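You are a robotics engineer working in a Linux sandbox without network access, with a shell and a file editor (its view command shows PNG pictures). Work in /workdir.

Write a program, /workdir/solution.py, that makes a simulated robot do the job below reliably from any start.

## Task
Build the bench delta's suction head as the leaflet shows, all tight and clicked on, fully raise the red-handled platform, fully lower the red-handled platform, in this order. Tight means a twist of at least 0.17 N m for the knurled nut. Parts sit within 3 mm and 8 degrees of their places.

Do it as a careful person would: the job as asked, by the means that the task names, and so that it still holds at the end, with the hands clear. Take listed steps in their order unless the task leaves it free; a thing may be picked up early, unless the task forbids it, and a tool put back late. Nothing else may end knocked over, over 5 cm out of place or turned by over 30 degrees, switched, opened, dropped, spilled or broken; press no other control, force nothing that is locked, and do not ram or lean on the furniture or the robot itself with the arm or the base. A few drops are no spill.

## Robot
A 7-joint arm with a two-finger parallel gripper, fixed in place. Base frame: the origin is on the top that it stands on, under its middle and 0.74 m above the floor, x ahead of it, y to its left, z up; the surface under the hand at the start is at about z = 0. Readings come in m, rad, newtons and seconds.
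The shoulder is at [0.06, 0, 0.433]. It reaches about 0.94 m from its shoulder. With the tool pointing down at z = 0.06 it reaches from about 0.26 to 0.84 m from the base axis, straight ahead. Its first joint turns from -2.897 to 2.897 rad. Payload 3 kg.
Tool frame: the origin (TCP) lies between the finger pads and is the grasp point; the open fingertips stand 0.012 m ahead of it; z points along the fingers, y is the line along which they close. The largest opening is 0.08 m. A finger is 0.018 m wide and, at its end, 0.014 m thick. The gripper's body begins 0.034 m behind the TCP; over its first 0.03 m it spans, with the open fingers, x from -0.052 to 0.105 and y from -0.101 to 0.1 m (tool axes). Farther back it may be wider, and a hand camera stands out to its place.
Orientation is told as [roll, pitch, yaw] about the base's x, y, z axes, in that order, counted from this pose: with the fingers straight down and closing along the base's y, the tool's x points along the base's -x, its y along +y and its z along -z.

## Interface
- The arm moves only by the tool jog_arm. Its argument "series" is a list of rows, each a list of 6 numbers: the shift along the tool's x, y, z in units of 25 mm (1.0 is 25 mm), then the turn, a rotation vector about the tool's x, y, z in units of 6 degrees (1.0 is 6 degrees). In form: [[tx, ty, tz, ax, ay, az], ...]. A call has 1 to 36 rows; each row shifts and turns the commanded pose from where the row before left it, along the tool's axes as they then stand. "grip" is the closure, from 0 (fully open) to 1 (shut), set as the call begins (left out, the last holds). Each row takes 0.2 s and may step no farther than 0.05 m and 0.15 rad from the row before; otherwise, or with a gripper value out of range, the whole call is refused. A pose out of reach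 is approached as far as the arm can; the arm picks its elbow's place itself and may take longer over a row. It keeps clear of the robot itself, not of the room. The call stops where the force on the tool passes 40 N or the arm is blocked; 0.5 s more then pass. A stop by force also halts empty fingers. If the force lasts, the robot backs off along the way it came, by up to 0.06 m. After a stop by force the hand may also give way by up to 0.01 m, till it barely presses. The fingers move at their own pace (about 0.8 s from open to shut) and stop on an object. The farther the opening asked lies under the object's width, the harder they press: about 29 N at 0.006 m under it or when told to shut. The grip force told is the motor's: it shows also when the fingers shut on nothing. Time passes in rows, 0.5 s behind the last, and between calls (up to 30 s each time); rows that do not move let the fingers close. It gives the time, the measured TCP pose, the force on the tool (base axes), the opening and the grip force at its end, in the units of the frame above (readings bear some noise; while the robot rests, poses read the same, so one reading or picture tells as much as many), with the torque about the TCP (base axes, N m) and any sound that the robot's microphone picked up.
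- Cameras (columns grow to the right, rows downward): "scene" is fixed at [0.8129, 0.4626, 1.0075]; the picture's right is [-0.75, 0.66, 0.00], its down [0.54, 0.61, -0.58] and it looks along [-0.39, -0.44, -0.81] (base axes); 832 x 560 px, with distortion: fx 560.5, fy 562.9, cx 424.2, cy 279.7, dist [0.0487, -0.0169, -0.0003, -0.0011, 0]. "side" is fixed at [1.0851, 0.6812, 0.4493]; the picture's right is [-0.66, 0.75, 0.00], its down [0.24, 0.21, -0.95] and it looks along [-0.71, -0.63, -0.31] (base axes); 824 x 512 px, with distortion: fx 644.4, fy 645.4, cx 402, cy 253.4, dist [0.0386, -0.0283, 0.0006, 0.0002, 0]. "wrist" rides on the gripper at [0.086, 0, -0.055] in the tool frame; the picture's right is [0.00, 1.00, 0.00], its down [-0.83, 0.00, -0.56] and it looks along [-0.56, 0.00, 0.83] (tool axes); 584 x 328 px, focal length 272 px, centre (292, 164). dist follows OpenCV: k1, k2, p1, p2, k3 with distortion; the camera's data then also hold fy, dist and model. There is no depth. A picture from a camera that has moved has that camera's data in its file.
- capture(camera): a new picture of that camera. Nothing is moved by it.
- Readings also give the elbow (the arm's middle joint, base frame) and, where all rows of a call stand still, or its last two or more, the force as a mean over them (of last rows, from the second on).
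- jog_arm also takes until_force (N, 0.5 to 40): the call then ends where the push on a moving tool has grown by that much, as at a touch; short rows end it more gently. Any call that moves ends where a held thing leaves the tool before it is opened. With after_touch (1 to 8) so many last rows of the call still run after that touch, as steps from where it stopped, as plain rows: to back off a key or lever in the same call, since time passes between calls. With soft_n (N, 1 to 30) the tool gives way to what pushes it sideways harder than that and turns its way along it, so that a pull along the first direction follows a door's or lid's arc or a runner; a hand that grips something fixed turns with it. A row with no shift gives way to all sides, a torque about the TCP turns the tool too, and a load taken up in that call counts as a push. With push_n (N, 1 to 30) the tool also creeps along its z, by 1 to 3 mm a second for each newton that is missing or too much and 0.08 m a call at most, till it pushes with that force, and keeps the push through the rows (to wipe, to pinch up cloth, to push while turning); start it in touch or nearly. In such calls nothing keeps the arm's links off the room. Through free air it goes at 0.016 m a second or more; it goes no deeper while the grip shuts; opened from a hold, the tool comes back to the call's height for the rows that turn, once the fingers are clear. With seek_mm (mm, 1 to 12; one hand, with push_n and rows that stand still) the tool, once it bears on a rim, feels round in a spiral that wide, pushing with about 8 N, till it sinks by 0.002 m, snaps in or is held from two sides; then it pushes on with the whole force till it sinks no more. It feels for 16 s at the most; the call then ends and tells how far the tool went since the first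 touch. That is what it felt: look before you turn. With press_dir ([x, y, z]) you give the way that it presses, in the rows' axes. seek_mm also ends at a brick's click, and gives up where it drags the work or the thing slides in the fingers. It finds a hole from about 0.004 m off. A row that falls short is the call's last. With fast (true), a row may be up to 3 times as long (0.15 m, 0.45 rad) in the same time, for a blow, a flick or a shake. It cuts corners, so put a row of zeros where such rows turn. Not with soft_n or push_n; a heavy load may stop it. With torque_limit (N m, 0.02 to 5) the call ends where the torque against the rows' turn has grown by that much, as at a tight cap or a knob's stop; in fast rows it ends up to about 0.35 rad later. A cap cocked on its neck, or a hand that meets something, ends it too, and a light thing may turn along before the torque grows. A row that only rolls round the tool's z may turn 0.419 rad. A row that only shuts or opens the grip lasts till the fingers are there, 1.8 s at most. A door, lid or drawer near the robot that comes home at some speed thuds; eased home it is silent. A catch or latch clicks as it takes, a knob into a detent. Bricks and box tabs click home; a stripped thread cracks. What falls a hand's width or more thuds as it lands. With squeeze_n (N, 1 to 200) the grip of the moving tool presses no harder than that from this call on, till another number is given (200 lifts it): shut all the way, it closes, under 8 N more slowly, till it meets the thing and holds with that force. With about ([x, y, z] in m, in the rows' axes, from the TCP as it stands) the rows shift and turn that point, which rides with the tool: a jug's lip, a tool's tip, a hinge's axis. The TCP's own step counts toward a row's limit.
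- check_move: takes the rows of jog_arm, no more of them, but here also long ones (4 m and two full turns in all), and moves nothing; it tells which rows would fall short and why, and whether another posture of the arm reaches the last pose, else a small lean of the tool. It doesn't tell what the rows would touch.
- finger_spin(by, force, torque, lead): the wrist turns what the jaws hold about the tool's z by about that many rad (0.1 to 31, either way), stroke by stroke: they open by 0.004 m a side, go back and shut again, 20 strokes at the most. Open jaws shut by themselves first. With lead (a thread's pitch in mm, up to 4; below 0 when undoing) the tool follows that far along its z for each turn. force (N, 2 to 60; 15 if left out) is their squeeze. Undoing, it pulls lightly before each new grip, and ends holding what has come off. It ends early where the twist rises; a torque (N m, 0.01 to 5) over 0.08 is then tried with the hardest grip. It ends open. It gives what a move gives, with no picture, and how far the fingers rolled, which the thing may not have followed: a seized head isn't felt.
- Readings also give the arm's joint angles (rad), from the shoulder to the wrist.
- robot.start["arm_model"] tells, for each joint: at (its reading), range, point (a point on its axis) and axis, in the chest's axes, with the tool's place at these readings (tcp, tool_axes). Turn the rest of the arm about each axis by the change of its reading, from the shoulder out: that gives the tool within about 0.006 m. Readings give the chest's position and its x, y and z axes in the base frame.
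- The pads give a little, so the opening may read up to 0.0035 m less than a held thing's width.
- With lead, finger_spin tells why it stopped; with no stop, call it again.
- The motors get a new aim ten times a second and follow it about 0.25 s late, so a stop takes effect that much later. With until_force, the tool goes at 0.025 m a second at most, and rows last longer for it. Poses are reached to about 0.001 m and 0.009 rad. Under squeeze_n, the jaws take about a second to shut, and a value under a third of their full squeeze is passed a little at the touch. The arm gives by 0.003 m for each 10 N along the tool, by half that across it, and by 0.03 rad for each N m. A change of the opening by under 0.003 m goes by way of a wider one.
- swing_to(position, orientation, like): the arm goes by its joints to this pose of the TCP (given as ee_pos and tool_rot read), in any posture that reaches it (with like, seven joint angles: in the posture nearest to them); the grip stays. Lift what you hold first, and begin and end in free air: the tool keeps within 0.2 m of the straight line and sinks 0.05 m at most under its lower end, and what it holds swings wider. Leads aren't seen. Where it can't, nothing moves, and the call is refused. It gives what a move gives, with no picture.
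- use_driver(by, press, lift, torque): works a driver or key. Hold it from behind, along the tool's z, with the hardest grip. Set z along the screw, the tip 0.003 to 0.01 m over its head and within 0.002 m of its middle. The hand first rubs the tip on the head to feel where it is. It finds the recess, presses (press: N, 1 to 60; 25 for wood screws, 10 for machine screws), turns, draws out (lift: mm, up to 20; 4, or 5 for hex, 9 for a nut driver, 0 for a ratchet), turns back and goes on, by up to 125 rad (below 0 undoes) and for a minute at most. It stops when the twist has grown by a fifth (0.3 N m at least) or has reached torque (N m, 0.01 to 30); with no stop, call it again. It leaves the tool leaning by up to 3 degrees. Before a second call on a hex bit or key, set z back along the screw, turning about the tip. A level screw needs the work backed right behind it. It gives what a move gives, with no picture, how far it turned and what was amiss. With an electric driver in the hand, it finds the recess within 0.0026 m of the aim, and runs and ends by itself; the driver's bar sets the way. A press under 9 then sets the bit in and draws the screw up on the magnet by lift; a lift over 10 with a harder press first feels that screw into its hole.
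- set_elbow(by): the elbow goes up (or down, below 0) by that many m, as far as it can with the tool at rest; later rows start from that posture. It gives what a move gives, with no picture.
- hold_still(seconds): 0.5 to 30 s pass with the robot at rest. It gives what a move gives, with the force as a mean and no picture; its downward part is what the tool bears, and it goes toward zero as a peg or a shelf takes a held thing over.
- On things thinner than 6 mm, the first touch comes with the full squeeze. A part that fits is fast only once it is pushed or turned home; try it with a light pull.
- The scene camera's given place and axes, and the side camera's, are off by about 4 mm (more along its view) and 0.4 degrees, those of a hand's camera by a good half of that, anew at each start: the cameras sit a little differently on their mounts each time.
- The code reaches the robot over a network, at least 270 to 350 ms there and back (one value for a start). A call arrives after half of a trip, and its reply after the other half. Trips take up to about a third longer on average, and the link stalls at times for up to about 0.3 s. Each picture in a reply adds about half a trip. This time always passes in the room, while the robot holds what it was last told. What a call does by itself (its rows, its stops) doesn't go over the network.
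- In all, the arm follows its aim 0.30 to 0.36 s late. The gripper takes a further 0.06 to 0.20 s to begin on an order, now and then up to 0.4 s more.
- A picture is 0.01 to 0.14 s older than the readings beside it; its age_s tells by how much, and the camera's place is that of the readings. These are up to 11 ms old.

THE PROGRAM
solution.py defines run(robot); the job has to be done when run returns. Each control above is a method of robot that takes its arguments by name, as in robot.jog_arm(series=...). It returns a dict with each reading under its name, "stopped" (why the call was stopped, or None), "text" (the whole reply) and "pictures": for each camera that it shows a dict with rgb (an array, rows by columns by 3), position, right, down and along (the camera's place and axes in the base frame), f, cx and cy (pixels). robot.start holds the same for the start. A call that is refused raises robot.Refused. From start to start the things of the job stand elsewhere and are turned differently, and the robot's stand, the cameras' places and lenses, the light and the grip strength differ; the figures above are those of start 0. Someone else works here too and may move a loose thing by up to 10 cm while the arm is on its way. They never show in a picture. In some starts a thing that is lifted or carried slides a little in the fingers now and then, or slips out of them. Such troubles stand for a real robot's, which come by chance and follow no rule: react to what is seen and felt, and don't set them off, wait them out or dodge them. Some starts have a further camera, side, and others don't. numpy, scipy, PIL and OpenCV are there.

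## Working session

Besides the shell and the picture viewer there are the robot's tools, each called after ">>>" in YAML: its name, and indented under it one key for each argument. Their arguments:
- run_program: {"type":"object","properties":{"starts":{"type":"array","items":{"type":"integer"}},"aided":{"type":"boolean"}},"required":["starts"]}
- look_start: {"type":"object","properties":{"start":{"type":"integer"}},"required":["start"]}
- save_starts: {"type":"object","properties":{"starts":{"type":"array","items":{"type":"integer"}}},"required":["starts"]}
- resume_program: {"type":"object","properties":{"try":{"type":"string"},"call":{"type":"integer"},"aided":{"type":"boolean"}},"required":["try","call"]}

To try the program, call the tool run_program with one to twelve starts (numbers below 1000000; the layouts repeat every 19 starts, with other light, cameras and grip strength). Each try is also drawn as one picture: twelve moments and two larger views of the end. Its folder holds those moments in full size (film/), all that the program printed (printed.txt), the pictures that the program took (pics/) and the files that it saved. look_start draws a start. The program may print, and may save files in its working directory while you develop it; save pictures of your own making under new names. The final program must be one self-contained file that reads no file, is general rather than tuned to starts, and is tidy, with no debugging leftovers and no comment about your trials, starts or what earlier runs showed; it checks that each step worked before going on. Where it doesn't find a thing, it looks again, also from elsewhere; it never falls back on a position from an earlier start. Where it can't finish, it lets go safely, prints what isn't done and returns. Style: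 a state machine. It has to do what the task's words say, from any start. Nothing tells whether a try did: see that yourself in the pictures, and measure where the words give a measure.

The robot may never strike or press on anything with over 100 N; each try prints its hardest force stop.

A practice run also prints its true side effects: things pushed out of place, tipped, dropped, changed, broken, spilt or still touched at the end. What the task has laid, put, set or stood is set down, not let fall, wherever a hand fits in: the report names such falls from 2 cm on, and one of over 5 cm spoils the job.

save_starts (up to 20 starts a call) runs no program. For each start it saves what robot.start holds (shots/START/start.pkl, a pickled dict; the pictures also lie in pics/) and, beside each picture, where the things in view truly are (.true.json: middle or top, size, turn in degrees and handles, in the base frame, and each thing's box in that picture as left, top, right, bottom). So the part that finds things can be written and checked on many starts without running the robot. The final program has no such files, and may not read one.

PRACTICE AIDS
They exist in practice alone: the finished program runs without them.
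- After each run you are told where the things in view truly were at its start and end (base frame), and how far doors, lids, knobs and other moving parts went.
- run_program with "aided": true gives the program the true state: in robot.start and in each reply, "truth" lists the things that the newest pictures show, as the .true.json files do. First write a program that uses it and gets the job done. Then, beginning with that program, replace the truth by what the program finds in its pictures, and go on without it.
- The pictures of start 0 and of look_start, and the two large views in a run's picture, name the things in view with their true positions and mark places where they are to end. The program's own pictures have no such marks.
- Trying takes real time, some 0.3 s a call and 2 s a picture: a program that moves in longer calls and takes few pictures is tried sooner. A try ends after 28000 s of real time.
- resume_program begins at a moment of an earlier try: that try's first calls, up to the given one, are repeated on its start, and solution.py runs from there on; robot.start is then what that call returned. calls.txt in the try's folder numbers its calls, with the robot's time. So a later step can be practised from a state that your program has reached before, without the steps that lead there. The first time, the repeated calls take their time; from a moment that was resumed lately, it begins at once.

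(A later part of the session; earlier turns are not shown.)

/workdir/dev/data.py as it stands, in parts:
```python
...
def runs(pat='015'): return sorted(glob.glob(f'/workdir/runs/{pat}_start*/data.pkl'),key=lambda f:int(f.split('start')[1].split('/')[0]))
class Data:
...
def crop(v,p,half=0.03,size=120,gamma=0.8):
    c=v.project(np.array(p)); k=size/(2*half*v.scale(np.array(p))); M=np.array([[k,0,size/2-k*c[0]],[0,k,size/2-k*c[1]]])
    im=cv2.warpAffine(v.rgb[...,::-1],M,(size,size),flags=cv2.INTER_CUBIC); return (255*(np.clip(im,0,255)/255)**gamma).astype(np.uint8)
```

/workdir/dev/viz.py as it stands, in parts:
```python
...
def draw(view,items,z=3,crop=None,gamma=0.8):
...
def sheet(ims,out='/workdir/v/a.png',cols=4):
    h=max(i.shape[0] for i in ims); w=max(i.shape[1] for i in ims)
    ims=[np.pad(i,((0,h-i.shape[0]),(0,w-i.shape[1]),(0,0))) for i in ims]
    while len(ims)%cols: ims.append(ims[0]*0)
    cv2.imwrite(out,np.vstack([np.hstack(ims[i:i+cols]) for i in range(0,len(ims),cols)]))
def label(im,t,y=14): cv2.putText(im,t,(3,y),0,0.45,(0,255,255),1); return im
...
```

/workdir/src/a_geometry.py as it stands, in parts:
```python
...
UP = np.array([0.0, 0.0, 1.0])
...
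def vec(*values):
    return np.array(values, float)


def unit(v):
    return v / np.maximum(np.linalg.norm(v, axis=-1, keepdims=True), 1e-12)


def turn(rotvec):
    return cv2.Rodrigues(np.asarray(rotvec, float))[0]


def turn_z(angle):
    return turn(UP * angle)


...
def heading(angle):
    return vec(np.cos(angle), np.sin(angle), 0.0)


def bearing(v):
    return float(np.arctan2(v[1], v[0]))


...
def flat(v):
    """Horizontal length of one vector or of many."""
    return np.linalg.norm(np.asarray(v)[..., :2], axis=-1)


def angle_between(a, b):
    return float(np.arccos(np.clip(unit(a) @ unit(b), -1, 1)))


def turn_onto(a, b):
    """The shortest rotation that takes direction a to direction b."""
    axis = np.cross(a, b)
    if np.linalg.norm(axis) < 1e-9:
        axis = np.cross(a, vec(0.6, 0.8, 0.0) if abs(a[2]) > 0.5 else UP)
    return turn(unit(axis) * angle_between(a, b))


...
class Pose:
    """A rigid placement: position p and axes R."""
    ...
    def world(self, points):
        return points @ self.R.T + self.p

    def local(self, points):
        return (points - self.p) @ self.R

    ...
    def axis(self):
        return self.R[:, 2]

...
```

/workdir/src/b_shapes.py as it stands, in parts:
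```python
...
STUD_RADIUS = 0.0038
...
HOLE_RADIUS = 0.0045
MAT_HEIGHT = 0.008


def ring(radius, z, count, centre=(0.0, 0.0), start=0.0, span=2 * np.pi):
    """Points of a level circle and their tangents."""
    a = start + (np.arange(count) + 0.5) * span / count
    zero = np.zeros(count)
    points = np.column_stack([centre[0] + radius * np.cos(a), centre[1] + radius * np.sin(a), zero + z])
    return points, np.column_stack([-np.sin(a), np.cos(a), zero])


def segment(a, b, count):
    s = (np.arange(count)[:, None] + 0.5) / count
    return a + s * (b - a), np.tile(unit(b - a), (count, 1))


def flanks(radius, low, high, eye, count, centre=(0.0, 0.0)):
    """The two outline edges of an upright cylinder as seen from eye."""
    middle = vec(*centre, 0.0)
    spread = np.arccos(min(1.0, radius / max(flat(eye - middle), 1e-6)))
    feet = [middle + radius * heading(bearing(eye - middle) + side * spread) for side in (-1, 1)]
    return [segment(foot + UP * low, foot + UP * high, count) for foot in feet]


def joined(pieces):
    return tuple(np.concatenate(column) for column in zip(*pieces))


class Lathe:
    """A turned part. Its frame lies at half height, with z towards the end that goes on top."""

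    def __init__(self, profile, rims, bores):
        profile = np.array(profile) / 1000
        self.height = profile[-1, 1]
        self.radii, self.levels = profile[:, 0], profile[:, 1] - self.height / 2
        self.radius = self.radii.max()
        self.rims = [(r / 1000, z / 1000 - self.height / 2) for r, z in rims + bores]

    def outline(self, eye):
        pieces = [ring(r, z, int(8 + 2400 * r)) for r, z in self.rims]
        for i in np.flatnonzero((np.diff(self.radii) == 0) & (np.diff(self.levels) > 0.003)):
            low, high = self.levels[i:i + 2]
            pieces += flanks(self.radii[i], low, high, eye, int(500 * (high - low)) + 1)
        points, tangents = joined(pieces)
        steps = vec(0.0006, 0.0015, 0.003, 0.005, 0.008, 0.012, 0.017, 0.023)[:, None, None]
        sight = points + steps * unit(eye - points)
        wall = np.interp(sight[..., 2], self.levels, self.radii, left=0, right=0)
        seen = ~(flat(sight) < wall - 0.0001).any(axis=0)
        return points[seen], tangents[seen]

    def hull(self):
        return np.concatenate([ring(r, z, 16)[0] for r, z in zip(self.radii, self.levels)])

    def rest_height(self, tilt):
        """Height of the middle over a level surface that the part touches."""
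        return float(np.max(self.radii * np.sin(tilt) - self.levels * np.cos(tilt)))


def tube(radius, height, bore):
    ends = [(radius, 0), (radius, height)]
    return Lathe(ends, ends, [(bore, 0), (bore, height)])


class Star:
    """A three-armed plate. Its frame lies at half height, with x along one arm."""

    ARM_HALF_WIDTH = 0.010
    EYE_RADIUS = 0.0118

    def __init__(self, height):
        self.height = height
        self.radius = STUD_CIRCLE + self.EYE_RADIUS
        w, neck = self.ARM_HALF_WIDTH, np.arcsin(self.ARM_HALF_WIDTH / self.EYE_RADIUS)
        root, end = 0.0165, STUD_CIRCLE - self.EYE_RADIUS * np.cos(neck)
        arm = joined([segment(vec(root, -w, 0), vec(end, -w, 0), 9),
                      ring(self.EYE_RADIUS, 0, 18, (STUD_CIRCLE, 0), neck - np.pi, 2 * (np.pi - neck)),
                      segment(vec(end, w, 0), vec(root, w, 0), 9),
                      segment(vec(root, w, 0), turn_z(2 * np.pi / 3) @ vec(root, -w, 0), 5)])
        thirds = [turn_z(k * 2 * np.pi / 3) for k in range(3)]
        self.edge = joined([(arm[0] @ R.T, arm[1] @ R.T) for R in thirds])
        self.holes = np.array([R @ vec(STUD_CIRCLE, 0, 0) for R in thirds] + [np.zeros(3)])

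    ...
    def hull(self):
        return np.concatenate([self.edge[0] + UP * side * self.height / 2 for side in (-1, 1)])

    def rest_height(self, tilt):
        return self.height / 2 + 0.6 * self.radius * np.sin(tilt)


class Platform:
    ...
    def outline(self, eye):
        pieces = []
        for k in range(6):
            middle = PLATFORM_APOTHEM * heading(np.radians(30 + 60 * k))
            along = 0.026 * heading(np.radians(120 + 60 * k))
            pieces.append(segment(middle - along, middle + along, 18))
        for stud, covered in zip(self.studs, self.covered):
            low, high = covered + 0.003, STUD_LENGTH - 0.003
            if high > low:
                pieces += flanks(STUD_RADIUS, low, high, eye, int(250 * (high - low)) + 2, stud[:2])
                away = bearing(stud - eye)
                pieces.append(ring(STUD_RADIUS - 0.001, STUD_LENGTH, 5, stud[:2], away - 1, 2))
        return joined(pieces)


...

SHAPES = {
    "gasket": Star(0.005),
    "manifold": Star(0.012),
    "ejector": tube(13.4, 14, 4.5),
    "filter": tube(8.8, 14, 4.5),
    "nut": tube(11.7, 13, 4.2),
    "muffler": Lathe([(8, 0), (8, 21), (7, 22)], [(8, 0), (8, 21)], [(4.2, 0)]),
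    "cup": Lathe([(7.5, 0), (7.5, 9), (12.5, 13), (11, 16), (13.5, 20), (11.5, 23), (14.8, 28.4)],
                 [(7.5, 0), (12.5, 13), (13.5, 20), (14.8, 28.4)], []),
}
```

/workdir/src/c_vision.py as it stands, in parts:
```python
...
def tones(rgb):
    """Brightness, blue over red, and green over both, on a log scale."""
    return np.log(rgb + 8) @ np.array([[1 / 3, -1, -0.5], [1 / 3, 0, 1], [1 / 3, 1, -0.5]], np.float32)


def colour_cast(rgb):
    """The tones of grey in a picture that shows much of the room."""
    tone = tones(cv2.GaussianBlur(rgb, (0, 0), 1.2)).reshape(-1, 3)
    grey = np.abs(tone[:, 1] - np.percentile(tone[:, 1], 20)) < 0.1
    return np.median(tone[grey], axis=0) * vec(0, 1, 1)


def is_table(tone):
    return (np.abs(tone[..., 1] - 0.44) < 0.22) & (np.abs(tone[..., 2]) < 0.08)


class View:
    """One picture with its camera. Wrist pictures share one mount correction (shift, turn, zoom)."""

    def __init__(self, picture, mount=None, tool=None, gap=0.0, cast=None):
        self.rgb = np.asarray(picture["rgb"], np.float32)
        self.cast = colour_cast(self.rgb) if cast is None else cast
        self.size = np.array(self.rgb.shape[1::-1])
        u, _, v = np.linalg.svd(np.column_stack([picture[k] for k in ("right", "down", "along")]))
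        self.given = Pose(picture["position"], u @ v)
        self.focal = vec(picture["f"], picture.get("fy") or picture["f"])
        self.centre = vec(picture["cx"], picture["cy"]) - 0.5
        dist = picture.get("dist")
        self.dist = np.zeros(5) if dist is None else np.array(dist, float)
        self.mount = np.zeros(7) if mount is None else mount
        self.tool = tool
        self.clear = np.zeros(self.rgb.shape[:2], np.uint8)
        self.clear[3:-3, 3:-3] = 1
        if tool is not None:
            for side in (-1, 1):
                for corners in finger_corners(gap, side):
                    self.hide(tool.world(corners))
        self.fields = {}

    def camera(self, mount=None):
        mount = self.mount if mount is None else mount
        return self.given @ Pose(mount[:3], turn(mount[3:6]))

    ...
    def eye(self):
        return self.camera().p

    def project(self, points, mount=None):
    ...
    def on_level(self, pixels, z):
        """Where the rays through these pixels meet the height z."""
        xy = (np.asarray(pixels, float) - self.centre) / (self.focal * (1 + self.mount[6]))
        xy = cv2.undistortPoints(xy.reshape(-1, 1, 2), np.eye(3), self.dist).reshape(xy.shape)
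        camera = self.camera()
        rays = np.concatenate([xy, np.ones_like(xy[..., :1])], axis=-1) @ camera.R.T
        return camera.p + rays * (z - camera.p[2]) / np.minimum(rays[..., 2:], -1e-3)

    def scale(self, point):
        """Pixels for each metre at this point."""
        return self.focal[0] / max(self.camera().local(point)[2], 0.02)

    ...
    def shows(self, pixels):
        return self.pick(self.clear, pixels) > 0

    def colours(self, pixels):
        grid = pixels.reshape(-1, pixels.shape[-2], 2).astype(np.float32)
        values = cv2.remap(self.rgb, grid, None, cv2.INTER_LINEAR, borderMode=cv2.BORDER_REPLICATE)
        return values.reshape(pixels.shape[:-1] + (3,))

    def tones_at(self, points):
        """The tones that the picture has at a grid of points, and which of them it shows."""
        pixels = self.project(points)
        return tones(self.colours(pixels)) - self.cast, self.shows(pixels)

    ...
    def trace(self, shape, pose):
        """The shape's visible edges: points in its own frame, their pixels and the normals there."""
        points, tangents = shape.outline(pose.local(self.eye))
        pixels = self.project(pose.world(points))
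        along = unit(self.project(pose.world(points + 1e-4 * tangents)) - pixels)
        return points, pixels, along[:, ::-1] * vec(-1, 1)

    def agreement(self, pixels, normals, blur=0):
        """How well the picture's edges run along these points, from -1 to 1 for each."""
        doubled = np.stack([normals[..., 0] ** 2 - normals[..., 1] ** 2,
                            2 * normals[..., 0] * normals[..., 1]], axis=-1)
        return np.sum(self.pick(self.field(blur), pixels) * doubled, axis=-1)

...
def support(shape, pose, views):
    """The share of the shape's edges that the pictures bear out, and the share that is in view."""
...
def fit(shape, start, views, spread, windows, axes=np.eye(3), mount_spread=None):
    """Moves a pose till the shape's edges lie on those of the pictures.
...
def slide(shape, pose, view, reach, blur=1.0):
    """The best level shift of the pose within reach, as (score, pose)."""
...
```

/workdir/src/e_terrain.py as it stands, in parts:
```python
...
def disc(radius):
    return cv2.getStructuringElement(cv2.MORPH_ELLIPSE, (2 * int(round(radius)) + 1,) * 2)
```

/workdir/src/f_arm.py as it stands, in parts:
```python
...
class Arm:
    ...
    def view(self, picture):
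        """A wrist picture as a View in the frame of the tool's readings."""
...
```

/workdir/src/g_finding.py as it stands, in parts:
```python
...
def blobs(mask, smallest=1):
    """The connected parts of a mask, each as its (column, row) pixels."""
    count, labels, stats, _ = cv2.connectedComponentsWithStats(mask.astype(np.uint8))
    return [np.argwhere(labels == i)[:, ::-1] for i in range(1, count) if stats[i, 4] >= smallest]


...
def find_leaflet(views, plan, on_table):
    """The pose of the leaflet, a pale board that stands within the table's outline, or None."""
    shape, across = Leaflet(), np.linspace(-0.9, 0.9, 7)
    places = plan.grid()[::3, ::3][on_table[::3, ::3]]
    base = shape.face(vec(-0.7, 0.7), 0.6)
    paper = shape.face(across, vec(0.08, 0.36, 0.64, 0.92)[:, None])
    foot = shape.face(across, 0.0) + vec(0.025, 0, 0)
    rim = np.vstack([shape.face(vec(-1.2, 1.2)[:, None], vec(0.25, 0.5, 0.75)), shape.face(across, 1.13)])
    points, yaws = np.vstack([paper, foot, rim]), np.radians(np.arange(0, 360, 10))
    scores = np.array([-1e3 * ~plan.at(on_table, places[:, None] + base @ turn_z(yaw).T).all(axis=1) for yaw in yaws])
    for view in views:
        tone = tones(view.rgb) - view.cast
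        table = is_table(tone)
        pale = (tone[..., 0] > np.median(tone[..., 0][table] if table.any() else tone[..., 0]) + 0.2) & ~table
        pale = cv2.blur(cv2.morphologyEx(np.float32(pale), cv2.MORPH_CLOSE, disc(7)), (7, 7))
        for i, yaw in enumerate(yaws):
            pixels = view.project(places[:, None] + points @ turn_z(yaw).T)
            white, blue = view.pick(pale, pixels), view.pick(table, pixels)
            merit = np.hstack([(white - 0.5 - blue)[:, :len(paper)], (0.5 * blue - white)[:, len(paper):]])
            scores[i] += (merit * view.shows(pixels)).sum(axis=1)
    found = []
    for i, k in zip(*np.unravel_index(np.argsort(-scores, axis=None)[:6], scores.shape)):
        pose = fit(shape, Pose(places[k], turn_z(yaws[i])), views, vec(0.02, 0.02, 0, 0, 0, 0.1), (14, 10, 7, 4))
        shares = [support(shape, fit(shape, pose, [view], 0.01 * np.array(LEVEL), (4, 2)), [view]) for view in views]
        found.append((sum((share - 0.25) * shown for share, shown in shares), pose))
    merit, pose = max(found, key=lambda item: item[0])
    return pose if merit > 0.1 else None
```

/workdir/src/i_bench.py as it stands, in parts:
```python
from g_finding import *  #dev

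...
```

View /workdir/v/a.png

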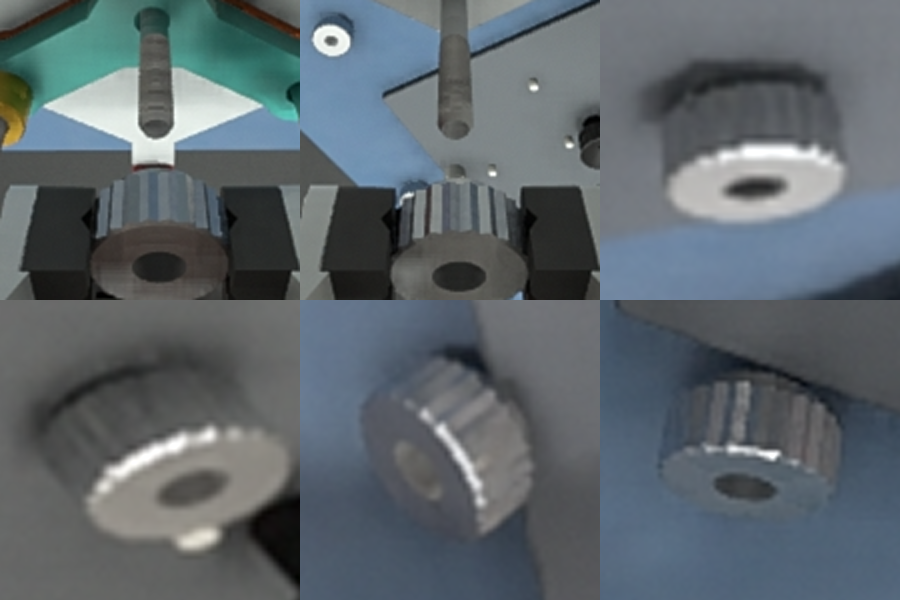

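```bash
cd /workdir; python - <<'E'
s=open('src/b_shapes.py').read()
s=s.replace('''    def __init__(self, profile, rims, bores):
        profile = np.array(profile) / 1000
''','''    BASES = (0.0, MAT_HEIGHT / 2, MAT_HEIGHT)

    def __init__(self, profile, rims, reversible=False):
        profile = np.array(profile) / 1000
        self.reversible = reversible
''')
s=s.replace('''for r, z in rims + bores]
''','''for r, z in rims]
        self.stances = [np.eye(3), turn(vec(np.pi, 0, 0))] + [
            turn(heading(a) * tilt) for tilt in np.radians([35, 88]) for a in np.radians(np.arange(0, 360, 20))]
''')
s=s.replace('''    ends = [(radius, 0), (radius, height)]
    return Lathe(ends, ends, [(bore, 0), (bore, height)])''','''    rims = [(r, z) for r in (radius, bore) for z in (0.4, height - 0.4)]
    return Lathe([(radius, 0.4), (radius, height - 0.4), (bore, height)], rims, reversible=True)''')
s=s.replace('''    EYE_RADIUS = 0.0118
''','''    EYE_RADIUS = 0.0118
    BASES = (0.0, MAT_HEIGHT, 0.014, 0.02)
''')
s=s.replace('''        self.holes = np.array(''','''        self.stances = [turn_z(a) for a in np.radians(np.arange(0, 120, 4))]
        self.holes = np.array(''')
s=s[:s.index('SHAPES = {')]+'''SHAPES = {
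    "gasket": Star(0.005),
    "manifold": Star(0.012),
    "ejector": tube(13.2, 14, 4.3),
    "filter": tube(8.65, 14, 4.3),
    "nut": Lathe([(7.5, 0), (7.5, 2.3), (11.4, 2.4), (11.4, 12.5), (4.1, 13)],
                 [(4.1, 0), (7.5, 0), (11.4, 2.4), (11.4, 12.5), (4.1, 13)]),
    "muffler": Lathe([(7.8, 0), (7.8, 20.5), (6.5, 21.6)], [(4.2, 0), (7.8, 0), (7.8, 8.6), (7.8, 20.5)]),
    "cup": Lathe([(7.7, 0), (7.7, 9), (13.2, 13.2), (10, 16.5), (14, 19.8), (10, 23), (14.75, 28.3)],
                 [(4.2, 0), (7.7, 0), (13.2, 13.2), (14, 19.8), (14.75, 28.3)]),
    "pedestal": tube(14, 12, 2.5),
}
'''
s=s.replace('''        seen = ~(flat(sight) < wall - 0.0001).any(axis=0)''','''        seen = ~(flat(sight) < wall - 0.0002).any(axis=0)''')
s=s.replace('''    rims = [(r, z) for r in (radius, bore) for z in (0.4, height - 0.4)]
    return Lathe([(radius, 0.4), (radius, height - 0.4), (bore, height)], rims, reversible=True)''','''    rims = [(bore, 0), (radius, 0.4), (radius, height - 0.4), (bore, height)]
    return Lathe(rims, rims, reversible=True)''')
open('src/b_shapes.py','w').write(s)
s=open('src/c_vision.py').read()
s=s.replace('''        self.cast = colour_cast(self.rgb) if cast is None else cast
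''','''        self.cast = colour_cast(self.rgb) if cast is None else cast
        tone = tones(self.rgb[::4, ::4]) - self.cast
        table = is_table(tone)
        self.cast = self.cast + vec(np.median(tone[table if table.sum() > 50 else ...][..., 0]), 0, 0)
''')
s=s.replace('''class View:
    """One picture with its camera. Wrist pictures share one mount correction (shift, turn, zoom)."""
''','''def coloured(kind, tone):
    """Where the tones are those of this kind of part."""
    light, blue, green = np.moveaxis(tone, -1, 0)
    grey = (np.abs(blue) < 0.2) & (np.abs(green) < 0.08)
    return {"gasket": (blue < -0.6) & (np.abs(green) < 0.13),
            "manifold": (blue > 0.2) & (green > 0.14),
            "ejector": (blue > 0.33) & (green < -0.045) | (blue > 0.7) & (green < 0.05),
            "filter": (blue < -0.35) & (green > 0.13),
            "nut": grey & (light > -0.6),
            "cup": grey & (light < -0.6)}.get(kind, grey & (light > 0))


class View:
    """One picture with its camera. Wrist pictures share one mount correction (shift, turn, zoom).

    Less cast, its tones are zero for a grey that is as bright as the table.
    """
''')
open('src/c_vision.py','w').write(s)
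s=open('src/g_finding.py').read()
s=s.replace('''(tone[..., 0] > np.median(tone[..., 0][table] if table.any() else tone[..., 0]) + 0.2) & ~table''','''(tone[..., 0] > 0.2) & ~table''')
open('src/g_finding.py','w').write(s)
s=open('src/i_bench.py').read()
s=s.replace("from g_finding import","from h_parts import")
open('src/i_bench.py','w').write(s)
E
cat > src/h_parts.py <<'E'
from g_finding import *  #dev

# --------------------------------------------------------- finding the parts

FACE_AREAS = {"gasket": 38e-4, "manifold": 42e-4, "ejector": 6.5e-4, "filter": 3e-4,
              "nut": 4.8e-4, "muffler": 2.6e-4, "cup": 7.5e-4}
PALE = ("nut", "muffler", "pedestal")


def is_star(kind):
    return isinstance(SHAPES[kind], Star)


def sightings(view, patch, shown):
    """The patches of colour that may be parts, each as (doubt, kind, place)."""
    grid = patch.grid(0.012)
    rgb = view.colours(view.project(grid))
    tone = tones(rgb) - view.cast
    ground = tones(np.float32(cv2.medianBlur(np.uint8(rgb), 2 * int(0.035 / patch.cell) + 1))) - view.cast
    contrast = np.linalg.norm(tone - ground, axis=-1)
    inner = cv2.erode(np.uint8(shown), disc(1)) > 0
    found = []
    for kind, area in FACE_AREAS.items():
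        mask = coloured(kind, tone) & shown & (contrast > (0.17 if kind in PALE + ("cup",) else 0))
        solid = cv2.morphologyEx(np.uint8(mask), cv2.MORPH_CLOSE, disc(0.005 / patch.cell))
        for blob in blobs(cv2.morphologyEx(solid, cv2.MORPH_OPEN, disc(0.005 / patch.cell))):
            rows, columns = blob[:, 1], blob[:, 0]
            doubt = abs(np.log(len(blob) * patch.cell ** 2 / area))
            if doubt < 1.2:
                doubt += 1.0 * (not inner[rows, columns].all())
                if kind in PALE:
                    light = tone[rows, columns, 0]
                    pierced = np.median(light) - light[np.argsort(flat(blob - blob.mean(axis=0)))[:9]].mean() > 0.15
                    doubt += 0.4 * (pierced != (kind == "nut")) + 0.6 * (np.median(light) < 0.3)
                found.append((doubt, kind, grid[rows, columns].mean(axis=0)))
    return found


def colour_share(kind, pose, views):
    """The share of the part's bulk that has its colour in the pictures."""
    points = pose.world(SHAPES[kind].hull() * 0.8)
    shares = [view.tones_at(points) for view in views]
    return np.mean([coloured(kind, tone)[shown].mean() for tone, shown in shares if shown.any()] or [0.0])


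def merit(kind, pose, views):
    return support(SHAPES[kind], pose, views)[0] * min(1.0, 0.3 + colour_share(kind, pose, views))


def settle(kind, pose, views):
    """Fits a part as it can rest on the table: on one end, or else leaning or lying."""
    shape = SHAPES[kind]
    pose = fit(shape, pose, views, vec(0.003, 0.003, 0.003, 0.2, 0.2, 0.1 * is_star(kind)), (4, 3, 2, 1.5))
    if not is_star(kind) and shape.reversible and pose.axis[2] < 0:
        pose = pose @ Pose(np.zeros(3), turn(vec(np.pi, 0, 0)))
    if np.sin(pose.tilt) > (0.07 if is_star(kind) else 0.25):
        return pose
    level = turn_onto(pose.axis, UP * np.sign(pose.axis[2])) @ pose.R
    spread = vec(0.003, 0.003, 0.003, 0, 0, 0.05 * is_star(kind))
    return fit(shape, Pose(pose.p, level), views, spread, (2, 1.5))


def locate(kind, place, views):
    """Tries every stance of a part near a place; gives the fitted poses with their merits, the best first."""
    shape, first = SHAPES[kind], views[0]
    tries = []
    for R in shape.stances:
        rest = shape.rest_height(angle_between(R[:, 2], UP))
        start = Pose(first.on_level(first.project(place), rest + 0.004), R)
        pixel = first.project(slide(shape, start, first, 0.009)[1].p)
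        poses = [Pose(first.on_level(pixel, rest + base), R) for base in shape.BASES]
        scores = [sum(view.agreement(*view.trace(shape, pose)[1:], 1.0).mean() for view in views) for pose in poses]
        tries.append((max(scores), poses[np.argmax(scores)]))
    starts = [pose for _, pose in tries[:2] * (not is_star(kind)) + sorted(tries, key=lambda item: -item[0])[:5]]
    found = []
    for pose in (settle(kind, start, views) for start in starts):
        lift = pose.p[2] - shape.rest_height(pose.tilt)
        if -0.005 < lift < shape.BASES[-1] + 0.004:
            found.append((merit(kind, pose, views) + 0.04 * (pose.tilt < 0.01), pose))
    return sorted(found, key=lambda item: -item[0])
E
cat > dev/t14.py <<'E'
from data import *
import sys
rng=np.random.default_rng(0); ims=[]; from collections import defaultdict; S=defaultdict(list)
for f in runs():
    D=Data(f)
    for k,t,a,b in D.pairs:
        c=np.array(t['centre'])
        if k in('gasket','manifold'): c=c-0.013*heading(np.radians(t['yaw']+90))
        t0=time.time(); place=c+rng.normal(0,0.002,3); R=locate(k,place,[a,b]); dt=time.time()-t0
        if not R: print(D.n,k,'NONE',t); continue
        m,p=R[0]; rival=max([x for x,q in R if angle_between(q.axis,p.axis)>0.6],default=0)
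        oth={o:round(float(max([x for x,_ in locate(o,place,[a,b])],default=0)),2) for o in PALE if o!=k} if k in PALE else {}
        e=(p.p-c)*1000
        S[k].append([m,rival,max(oth.values(),default=0),*e,dt])
        if t['tilt'] or p.tilt>0.01 or flat(e)>2 or m<0.5 or m-max([rival,*oth.values()])<0.1:
            print(D.n,k,'tilt',t['tilt'],'est %.0f'%np.degrees(p.tilt),'m %.2f rival %.2f'%(m,rival),oth,'err',np.round(e,1))
            ims+=[label(draw(v,[(SHAPES[k],p)],3,(150,150)),f'{D.n} {k}') for v in (a,b)]
for k,A in S.items(): A=np.array(A); print(k,'min',A.min(0).round(2),'med',np.median(A,0).round(2),'max',A.max(0).round(2))
sheet(ims[:48],cols=8)
E
cd dev; python t14.py
```

```text
2 filter tilt 90 est 89 m 0.68 rival 0.50 {} err [-0.4 -0.2 -0.5]
5 cup tilt 84 est 0 m 0.34 rival 0.24 {} err [ 7.7 -4.1  8.8]
5 filter tilt 90 est 0 m 0.61 rival 0.54 {} err [-0.7 -0.5 -1.7]
6 nut tilt 46 est 42 m 0.68 rival 0.49 {'muffler': 0.18, 'pedestal': 0.17} err [ 0.1  0.1 -0.3]
6 muffler tilt 92 est 96 m 0.63 rival 0.62 {'nut': 0.41, 'pedestal': 0.36} err [ 0.6 -0.4 -0.4]
7 filter tilt 90 est 85 m 0.57 rival 0.42 {} err [ 0.2 -0.2  0.9]
11 nut tilt 46 est 48 m 0.68 rival 0.52 {'muffler': 0.26, 'pedestal': 0.18} err [-0.2 -0.1 -0.6]
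12 cup tilt 180 est 0 m 0.15 rival 0.10 {} err [-0.5  1.1  2.6]
15 manifold tilt 10 est 9 m 0.87 rival 0.00 {} err [-0.1 -0.2 -2.7]
16 filter tilt 32 est 31 m 0.86 rival 0.00 {} err [-0.5  0.1 -1.1]
18 nut tilt 31 est 29 m 0.76 rival 0.38 {'muffler': 0.2, 'pedestal': 0.17} err [-0.2  0.1 -1.7]
nut min [ 0.68  0.38  0.18 -0.64 -0.82 -2.38  0.92] med [ 0.84  0.57  0.48 -0.06  0.08 -1.09  1.15] max [ 0.89  0.63  0.61  0.54  0.76 -0.26  1.42]
muffler min [ 0.63  0.51  0.39 -0.56 -0.41 -1.29  0.86] med [ 0.85  0.6   0.44 -0.11 -0.24 -0.57  1.05] max [0.88 0.65 0.51 0.58 0.6  0.32 1.18]
cup min [ 0.15  0.    0.   -0.73 -4.08 -1.83  0.89] med [ 0.82  0.32  0.   -0.2  -0.08 -0.99  1.16] max [0.87 0.57 0.   7.7  1.12 8.85 1.77]
filter min [ 0.57  0.    0.   -0.75 -0.48 -1.71  0.79] med [ 0.96  0.    0.   -0.1  -0.05 -0.71  1.05] max [0.98 0.61 0.   0.46 0.63 0.88 1.37]
ejector min [ 0.87  0.    0.   -0.66 -0.36 -1.85  1.01] med [ 0.93  0.    0.    0.03 -0.02 -0.91  1.11] max [0.95 0.51 0.   0.43 0.64 0.12 1.22]
gasket min [ 0.87  0.    0.   -0.53 -0.47 -1.84  0.96] med [ 0.91  0.    0.    0.12 -0.   -1.2   1.05] max [ 0.93  0.    0.    0.73  0.4  -0.93  1.21]
manifold min [ 0.87  0.    0.   -0.59 -0.37 -2.68  0.96] med [ 0.92  0.    0.    0.15  0.11 -0.84  1.08] max [ 0.94  0.    0.    0.57  0.61 -0.06  1.45]
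```

View /workdir/v/a.png

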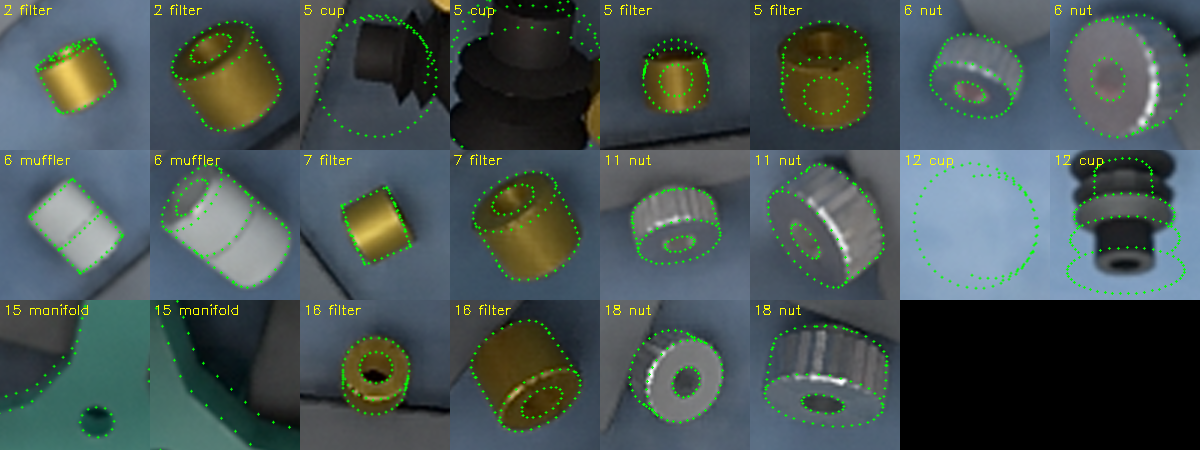

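```bash
cd /workdir; python - <<'E'
s=open('src/b_shapes.py').read()
a=s.index('def flanks'); b=s.index('def joined')
s=s[:a]+'''def flanks(radii, levels, eye, count, centre=(0.0, 0.0)):
    """The outline edges of an upright cone or cylinder as seen from eye."""
    middle = vec(*centre, 0.0)
    at_eye = radii[0] + (radii[1] - radii[0]) * (eye[2] - levels[0]) / (levels[1] - levels[0])
    if abs(at_eye) >= flat(eye - middle):
        return []
    spread = np.arccos(at_eye / flat(eye - middle))
    sides = [heading(bearing(eye - middle) + side * spread) for side in (-1, 1)]
    return [segment(*(middle + r * side + UP * z for r, z in zip(radii, levels)), count) for side in sides]


'''+s[b:]
s=s.replace('''        for i in np.flatnonzero((np.diff(self.radii) == 0) & (np.diff(self.levels) > 0.003)):
            low, high = self.levels[i:i + 2]
            pieces += flanks(self.radii[i], low, high, eye, int(500 * (high - low)) + 1)''','''        for i in np.flatnonzero(np.diff(self.levels) > 0.003):
            levels = self.levels[i:i + 2]
            pieces += flanks(self.radii[i:i + 2], levels, eye, int(700 * np.ptp(levels)) + 2)''')
s=s.replace("flanks(STUD_RADIUS, low, high, eye, int(250","flanks([STUD_RADIUS] * 2, (low, high), eye, int(250")
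open('src/b_shapes.py','w').write(s)
s=open('src/h_parts.py').read()
s=s.replace('''def merit(kind, pose, views):
    return support(SHAPES[kind], pose, views)[0] * min(1.0, 0.3 + colour_share(kind, pose, views))
''','''def shows_hole(view, pose, z):
    """Whether the end face at the height z of a part looks at the camera and has a dark middle."""
    if unit(view.eye - pose.world(UP * z)) @ pose.axis < 0.4:
        return False
    middle, rim = (view.tones_at(pose.world(ring(r, z, 12)[0]))[0][:, 0] for r in (0.002, 0.006))
    return np.median(middle) < np.median(rim) - 0.15


def merit(kind, pose, views):
    """How well the pictures bear out that such a part lies there, from 0 to 1."""
    shape = SHAPES[kind]
    wrong_end = kind == "muffler" and any(shows_hole(view, pose, shape.height / 2) for view in views)
    return support(shape, pose, views)[0] * min(1.0, 0.3 + colour_share(kind, pose, views)) - 0.25 * wrong_end
''')
open('src/h_parts.py','w').write(s)
E
cat > dev/t15.py <<'E'
from data import *
ims=[]
for f in runs():
    D=Data(f)
    for i,(k,t,a,b) in enumerate(D.pairs):
        if not t['tilt'] or k=='manifold': continue
        c=np.array(t['centre']); V=[l['view'] for l in D.log if l['tag'][0] in 'AB' and l['view'] not in(a,b)]
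        if t['tilt']==180: V=[l['view'] for l in D.log[[l['view'] for l in D.log].index(b)+1:]]
        V=[v for v in V if v.shows(v.project(c+ring(0.02,0,8)[0])).all()]; V.sort(key=lambda v:-v.scale(c))
        for views in ([a,b],[a,b]+V[:2]) if t['tilt']<180 else ([b],[b]+V[:2]):
            R=locate(k,c,views); m,p=R[0]; rival=max([x for x,q in R if angle_between(q.axis,p.axis)>0.6 and not(SHAPES[k].reversible and angle_between(q.axis,p.axis)>2.5)],default=0)
            print(D.n,k,len(views),'tilt',t['tilt'],'est %.0f'%np.degrees(p.tilt),'m %.2f rival %.2f'%(m,rival),np.round((p.p-c)*1000,1),p.axis.round(2))
        ims+=[label(draw(v,[(SHAPES[k],p)],2,(120,120)),f'{D.n} {k}') for v in (views*4)[:4]]
sheet(ims[:48],cols=8)
E
cd dev; python t15.py
```

```text
2 filter 2 tilt 90 est 89 m 0.70 rival 0.52 [-0.4 -0.2 -0.5] [-0.34 -0.94  0.02]
2 filter 4 tilt 90 est 89 m 0.65 rival 0.45 [-0.3 -0.2 -0.5] [-0.34 -0.94  0.02]
5 cup 2 tilt 84 est 85 m 0.68 rival 0.35 [-0.1 -0.6 -0.5] [-0.85  0.52  0.09]
5 cup 4 tilt 84 est 85 m 0.64 rival 0.32 [ 0.1 -0.6 -0.3] [-0.84  0.53  0.09]
5 filter 2 tilt 90 est 0 m 0.63 rival 0.57 [-0.8 -0.5 -1.7] [-0. -0.  1.]
5 filter 4 tilt 90 est 0 m 0.58 rival 0.55 [-1.4 -1.2 -3.1] [ 0. -0.  1.]
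6 nut 2 tilt 46 est 42 m 0.67 rival 0.52 [ 0.1  0.1 -0.3] [0.53 0.42 0.74]
6 nut 4 tilt 46 est 44 m 0.64 rival 0.42 [-0.  -0.1 -0.5] [0.54 0.43 0.72]
6 muffler 2 tilt 92 est 97 m 0.65 rival 0.59 [ 0.6 -0.4 -0.3] [ 0.   -0.99 -0.11]
6 muffler 4 tilt 92 est 85 m 0.61 rival 0.61 [ 0.7  0.4 -0. ] [-0.01  1.    0.08]
7 filter 2 tilt 90 est 81 m 0.60 rival 0.55 [ 0.5 -0.2  1.4] [0.84 0.51 0.16]
7 filter 4 tilt 90 est 88 m 0.56 rival 0.44 [-0.  -0.3  0.3] [0.86 0.5  0.04]
11 nut 2 tilt 46 est 48 m 0.69 rival 0.51 [-0.2 -0.1 -0.4] [0.5  0.55 0.67]
11 nut 4 tilt 46 est 46 m 0.63 rival 0.49 [-0.2 -0.1 -1.1] [0.52 0.49 0.7 ]
12 cup 1 tilt 180 est 180 m 0.82 rival 0.46 [ 2.4 -2.2 -1.3] [-0.  0. -1.]
12 cup 3 tilt 180 est 180 m 0.77 rival 0.34 [-0.   0.3  0.5] [ 0. -0. -1.]
16 filter 2 tilt 32 est 31 m 0.86 rival 0.00 [-0.5  0.1 -1.1] [-0.35 -0.38  0.85]
16 filter 4 tilt 32 est 31 m 0.76 rival 0.00 [-0.5 -0.  -0.9] [-0.35 -0.37  0.86]
18 nut 2 tilt 31 est 30 m 0.74 rival 0.38 [-0.2  0.1 -1.7] [-0.08  0.49  0.87]
18 nut 4 tilt 31 est 30 m 0.69 rival 0.33 [-0.3 -0.  -1.5] [-0.06  0.49  0.87]
```

View /workdir/v/a.png

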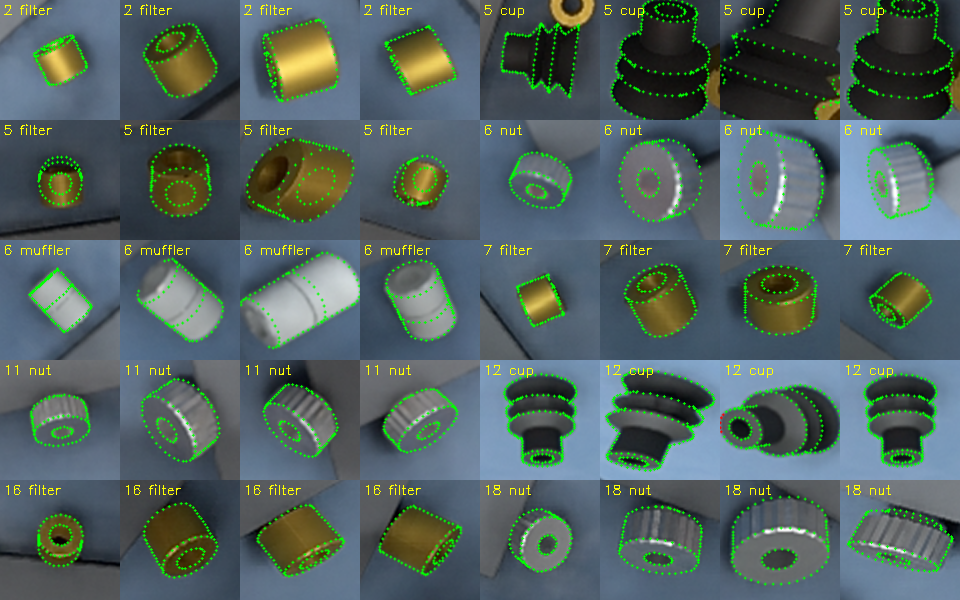

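```bash
cd /workdir/dev; cat > t16.py <<'E'
from data import *
D=Data('/workdir/runs/015_start6/data.pkl'); k,t,a,b=[p for p in D.pairs if p[0]=='muffler'][0]; c=np.array(t['centre'])
V=[l['view'] for l in D.log if l['tag'][0] in 'AB']; V=[v for v in V if v.shows(v.project(c+ring(0.012,0,8)[0])).all()]
V.sort(key=lambda v:-abs(unit(v.eye-c)[1])*v.scale(c))
sheet([label(crop(v,c,0.018,220,1.3),str(unit(v.eye-c).round(1))) for v in V[:5]],cols=5)
E
python t16.py
```

```text
(no output)
```

View /workdir/v/a.png

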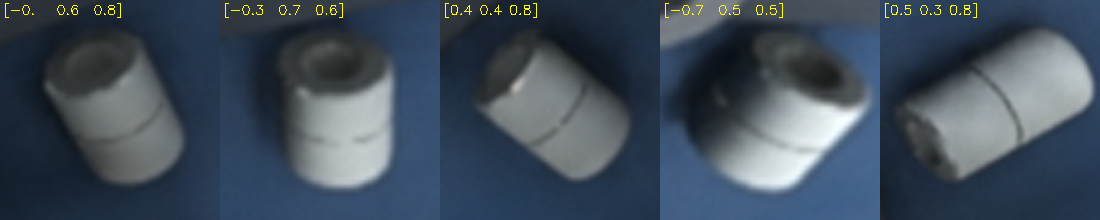

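```bash
cd /workdir; python - <<'E'
s=open('src/b_shapes.py').read()
a=s.index('class Lathe'); b=s.index('    def hull(self):\n        return np.concatenate([ring(r, z, 16)')
s=s[:a]+'''class Lathe:
    """A turned part, given in mm. Its frame lies at half height, with z towards the end that goes on top."""

    BASES = (0.0, MAT_HEIGHT / 2, MAT_HEIGHT)

    def __init__(self, profile, rims, bores):
        profile = np.array(profile) / 1000
        self.height = profile[-1, 1]
        self.radii, self.levels = profile[:, 0], profile[:, 1] - self.height / 2
        self.radius = self.radii.max()
        self.rims = joined([ring(self.radii[i], self.levels[i], int(8 + 2400 * self.radii[i])) for i in rims])
        self.bores = [(end, ring(r / 1000, end * self.height / 2, 36)) for end, r in zip((-1, 1), bores) if r]
        self.stances = [np.eye(3), END_OVER_END.R] + [
            turn(heading(a) * tilt) for tilt in np.radians([35, 88]) for a in np.radians(np.arange(0, 360, 20))]

    def outline(self, eye):
        pieces = [self.rims] + [bore for end, bore in self.bores if end * unit(eye)[2] > 0.35]
        for i in np.flatnonzero(np.diff(self.levels) > 0.003):
            levels = self.levels[i:i + 2]
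            pieces += flanks(self.radii[i:i + 2], levels, eye, int(700 * np.ptp(levels)) + 2)
        points, tangents = joined(pieces)
        steps = vec(0.0006, 0.0015, 0.003, 0.005, 0.008, 0.012, 0.017, 0.023)[:, None, None]
        sight = points + steps * unit(eye - points)
        wall = np.interp(sight[..., 2], self.levels, self.radii, left=0, right=0)
        seen = ~(flat(sight) < wall - 0.0002).any(axis=0)
        return points[seen], tangents[seen]

'''+s[b:]
a=s.index('def tube'); b=s.index('class Star')
s=s[:a]+'''def tube(radius, height, bore):
    profile = [(radius - 0.5, 0), (radius, 0.4), (radius, height - 0.4), (radius - 0.5, height)]
    return Lathe(profile, (1, 2), (bore, bore))


'''+s[b:]
a=s.index('    "nut": Lathe'); b=s.index('    "pedestal"')
s=s[:a]+'''    "nut": Lathe([(7.5, 0), (7.5, 2.3), (11.4, 2.4), (11.4, 12.5), (10.9, 12.9)], (0, 2, 3), (4.1, 4.1)),
    "muffler": tube(7.8, 21.4, 0),
    "cup": Lathe([(7.7, 0), (7.7, 9), (13.2, 13.2), (10, 16.5), (14, 19.8), (10, 23), (14.75, 28.3)],
                 (0, 2, 4, 6), (4.2, 0)),
'''+s[b:]
s=s.replace("MAT_HEIGHT = 0.008\n","MAT_HEIGHT = 0.008\nEND_OVER_END = Pose(np.zeros(3), np.diag([1, -1, -1]))\n")
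open('src/b_shapes.py','w').write(s)
s=open('src/h_parts.py').read()
a=s.index('def shows_hole'); b=s.index('    if np.sin(pose.tilt) >')
s=s[:a]+'''def open_end_signs(pose, views):
    """How much speaks for the muffler's open end being at the pose's foot: its hole, and the groove near it."""
    signs = 0.0
    for view in views:
        eye = pose.local(view.eye)

        def light(radius, z, span):
            return view.tones_at(pose.world(ring(radius, z, 12, start=bearing(eye) - span / 2, span=span)[0]))[0][:, 0].mean()

        if unit(eye)[2] < -0.35:
            signs += light(0.006, -0.0107, 2 * np.pi) - light(0.002, -0.0107, 2 * np.pi)
        if flat(unit(eye)) > 0.45:
            side = np.array([light(0.0078, z, 1.4) for z in np.arange(-0.005, 0.0011, 0.0004)])
            signs += 2 * np.max((side[:-6] + side[6:]) / 2 - side[3:-3])
    return signs


def merit(kind, pose, views):
    """How well the pictures bear out that such a part lies there, from 0 to 1."""
    return support(SHAPES[kind], pose, views)[0] * min(1.0, 0.3 + colour_share(kind, pose, views))


def settle(kind, pose, views):
    """Fits a part as it can rest on the table: on one end, or else leaning or lying."""
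    shape = SHAPES[kind]
    pose = fit(shape, pose, views, vec(0.003, 0.003, 0.003, 0.2, 0.2, 0.1 * is_star(kind)), (4, 3, 2, 1.5))
    if kind == "muffler":
        pose = max(pose, pose @ END_OVER_END, key=lambda option: open_end_signs(option, views))
    elif kind not in ("nut", "cup") and pose.axis[2] < 0:
        pose = pose @ END_OVER_END
'''+s[b:]
s=s.replace("merit(kind, pose, views) + 0.04 * (pose.tilt < 0.01)","merit(kind, pose, views)")
open('src/h_parts.py','w').write(s)
s=open('dev/t15.py').read()
s=s.replace("SHAPES[k].reversible","k not in('nut','cup')").replace("p.axis.round(2))","p.axis.round(2),[round(float(open_end_signs(q,views)),2) for q in (p,p@END_OVER_END)] if k=='muffler' else '')")
open('dev/t15.py','w').write(s)
s=open('dev/t14.py').read()
s=s.replace("        e=(p.p-c)*1000\n","        e=(p.p-c)*1000\n        if k=='muffler': print('  signs',[round(float(open_end_signs(q,[a,b])),2) for q in (p,p@END_OVER_END)],end='')\n").replace("if t['tilt'] or p.tilt>0.01 or","if not t['tilt'] and p.tilt>0.01 or")
open('dev/t14.py','w').write(s)
E
cd dev; python t15.py & python t14.py > /tmp/o14; wait; cat /tmp/o14
```

```text
2 filter 2 tilt 90 est 89 m 0.74 rival 0.46 [-0.3 -0.  -0.3] [0.34 0.94 0.01] 
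2 filter 4 tilt 90 est 89 m 0.72 rival 0.41 [-0.2  0.1 -0.3] [0.34 0.94 0.02] 
5 cup 2 tilt 84 est 85 m 0.67 rival 0.35 [-0.1 -0.6 -0.5] [-0.85  0.52  0.09] 
5 cup 4 tilt 84 est 85 m 0.64 rival 0.32 [ 0.1 -0.6 -0.3] [-0.84  0.53  0.09] 
5 filter 2 tilt 90 est 88 m 0.57 rival 0.52 [ 0.1  0.2 -0.7] [-0.64 -0.76  0.04] 
5 filter 4 tilt 90 est 88 m 0.56 rival 0.48 [ 0.4  0.2 -0.6] [0.65 0.76 0.04] 
6 nut 2 tilt 46 est 42 m 0.66 rival 0.38 [ 0.2  0.1 -0.2] [0.52 0.41 0.75] 
6 nut 4 tilt 46 est 43 m 0.64 rival 0.38 [-0.  -0.1 -0.4] [0.53 0.43 0.73] 
6 muffler 2 tilt 92 est 98 m 0.73 rival 0.52 [ 0.7  0.1 -0.2] [ 0.01 -0.99 -0.13] [0.51, 0.01]
6 muffler 4 tilt 92 est 96 m 0.69 rival 0.39 [0.7 0.2 0.1] [ 0.02 -1.   -0.1 ] [1.12, 0.04]
7 filter 2 tilt 90 est 76 m 0.59 rival 0.45 [ 1.  -0.1  1.9] [0.83 0.51 0.24] 
7 filter 4 tilt 90 est 87 m 0.55 rival 0.43 [-0.3 -0.2 -0.1] [0.86 0.51 0.05] 
11 nut 2 tilt 46 est 48 m 0.68 rival 0.44 [-0.3 -0.1 -0.6] [0.5  0.55 0.67] 
11 nut 4 tilt 46 est 46 m 0.62 rival 0.43 [-0.2 -0.1 -1.1] [0.52 0.48 0.7 ] 
12 cup 1 tilt 180 est 180 m 0.81 rival 0.42 [ 2.1 -1.9 -1. ] [ 0. -0. -1.] 
12 cup 3 tilt 180 est 180 m 0.78 rival 0.30 [-0.   0.3  0.4] [ 0. -0. -1.] 
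16 filter 2 tilt 32 est 31 m 0.85 rival 0.00 [-0.6  0.1 -1.1] [-0.35 -0.38  0.86] 
16 filter 4 tilt 32 est 32 m 0.81 rival 0.44 [-0.5  0.  -1. ] [-0.36 -0.38  0.85] 
18 nut 2 tilt 31 est 29 m 0.79 rival 0.42 [-0.3  0.1 -1.7] [-0.07  0.49  0.87] 
18 nut 4 tilt 31 est 29 m 0.71 rival 0.37 [-0.2  0.  -1.5] [-0.07  0.49  0.87] 
  signs [0.23, 0.2]0 muffler tilt 0 est 180 m 0.82 rival 0.70 {'nut': 0.47, 'pedestal': 0.21} err [-0.4 -0.3 -0.6]
  signs [0.12, 0.1]1 muffler tilt 0 est 180 m 0.83 rival 0.83 {'nut': 0.42, 'pedestal': 0.21} err [ 0.2  0.1 -0.3]
  signs [0.12, 0.11]2 muffler tilt 0 est 180 m 0.86 rival 0.64 {'nut': 0.37, 'pedestal': 0.17} err [-0.5  0.6 -1.6]
  signs [0.36, 0.26]5 muffler tilt 0 est 180 m 0.85 rival 0.59 {'nut': 0.42, 'pedestal': 0.23} err [ 0.3 -0.2 -1.4]
5 filter tilt 90 est 85 m 0.57 rival 0.56 {} err [0.4 0.6 0.2]
  signs [0.51, 0.01]  signs [0.26, 0.32]7 muffler tilt 0 est 0 m 0.83 rival 0.83 {'nut': 0.36, 'pedestal': 0.2} err [ 0.2 -0.2 -0.9]
7 filter tilt 90 est 75 m 0.59 rival 0.52 {} err [ 1.1 -0.1  2. ]
  signs [0.08, 0.07]9 muffler tilt 0 est 180 m 0.87 rival 0.63 {'nut': 0.43, 'pedestal': 0.2} err [-0.5 -0.2 -1.8]
  signs [0.14, 0.07]11 muffler tilt 0 est 180 m 0.87 rival 0.52 {'nut': 0.41, 'pedestal': 0.2} err [-0.3 -0.3 -1.3]
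  signs [0.15, 0.14]12 cup tilt 180 est 0 m 0.11 rival 0.09 {} err [-0.5  1.2  2.6]
  signs [0.1, 0.1]  signs [0.16, 0.15]  signs [0.32, 0.33]nut min [ 0.62  0.41  0.16 -0.66 -0.81 -2.36  0.93] med [ 0.82  0.59  0.49 -0.07  0.09 -1.14  1.04] max [ 0.85  0.68  0.61  0.54  0.75 -0.22  1.3 ]
muffler min [ 0.73  0.    0.36 -0.56 -0.4  -1.8   0.89] med [ 0.83  0.59  0.42 -0.11 -0.19 -1.12  0.99] max [ 0.88  0.83  0.47  0.65  0.6  -0.18  1.32]
cup min [ 0.11  0.    0.   -0.73 -0.61 -1.83  1.21] med [ 0.77  0.35  0.   -0.2  -0.08 -0.99  1.39] max [0.82 0.54 0.   0.44 1.18 2.64 1.64]
filter min [ 0.57  0.    0.   -0.75 -0.48 -1.45  0.83] med [ 0.92  0.    0.   -0.08 -0.04 -0.61  0.97] max [0.94 0.62 0.   1.06 0.64 2.03 1.07]
ejector min [ 0.83  0.    0.   -0.63 -0.35 -1.85  0.96] med [ 0.89  0.    0.    0.03 -0.02 -0.9   1.  ] max [0.92 0.52 0.   0.45 0.65 0.1  1.31]
gasket min [ 0.83  0.    0.   -0.53 -0.47 -1.84  0.91] med [ 0.87  0.    0.    0.12 -0.   -1.2   1.03] max [ 0.89  0.    0.    0.73  0.4  -0.93  1.2 ]
manifold min [ 0.85  0.    0.   -0.59 -0.37 -2.68  0.89] med [ 0.88  0.    0.    0.15  0.11 -0.84  1.06] max [ 0.9   0.    0.    0.57  0.61 -0.06  1.3 ]
```

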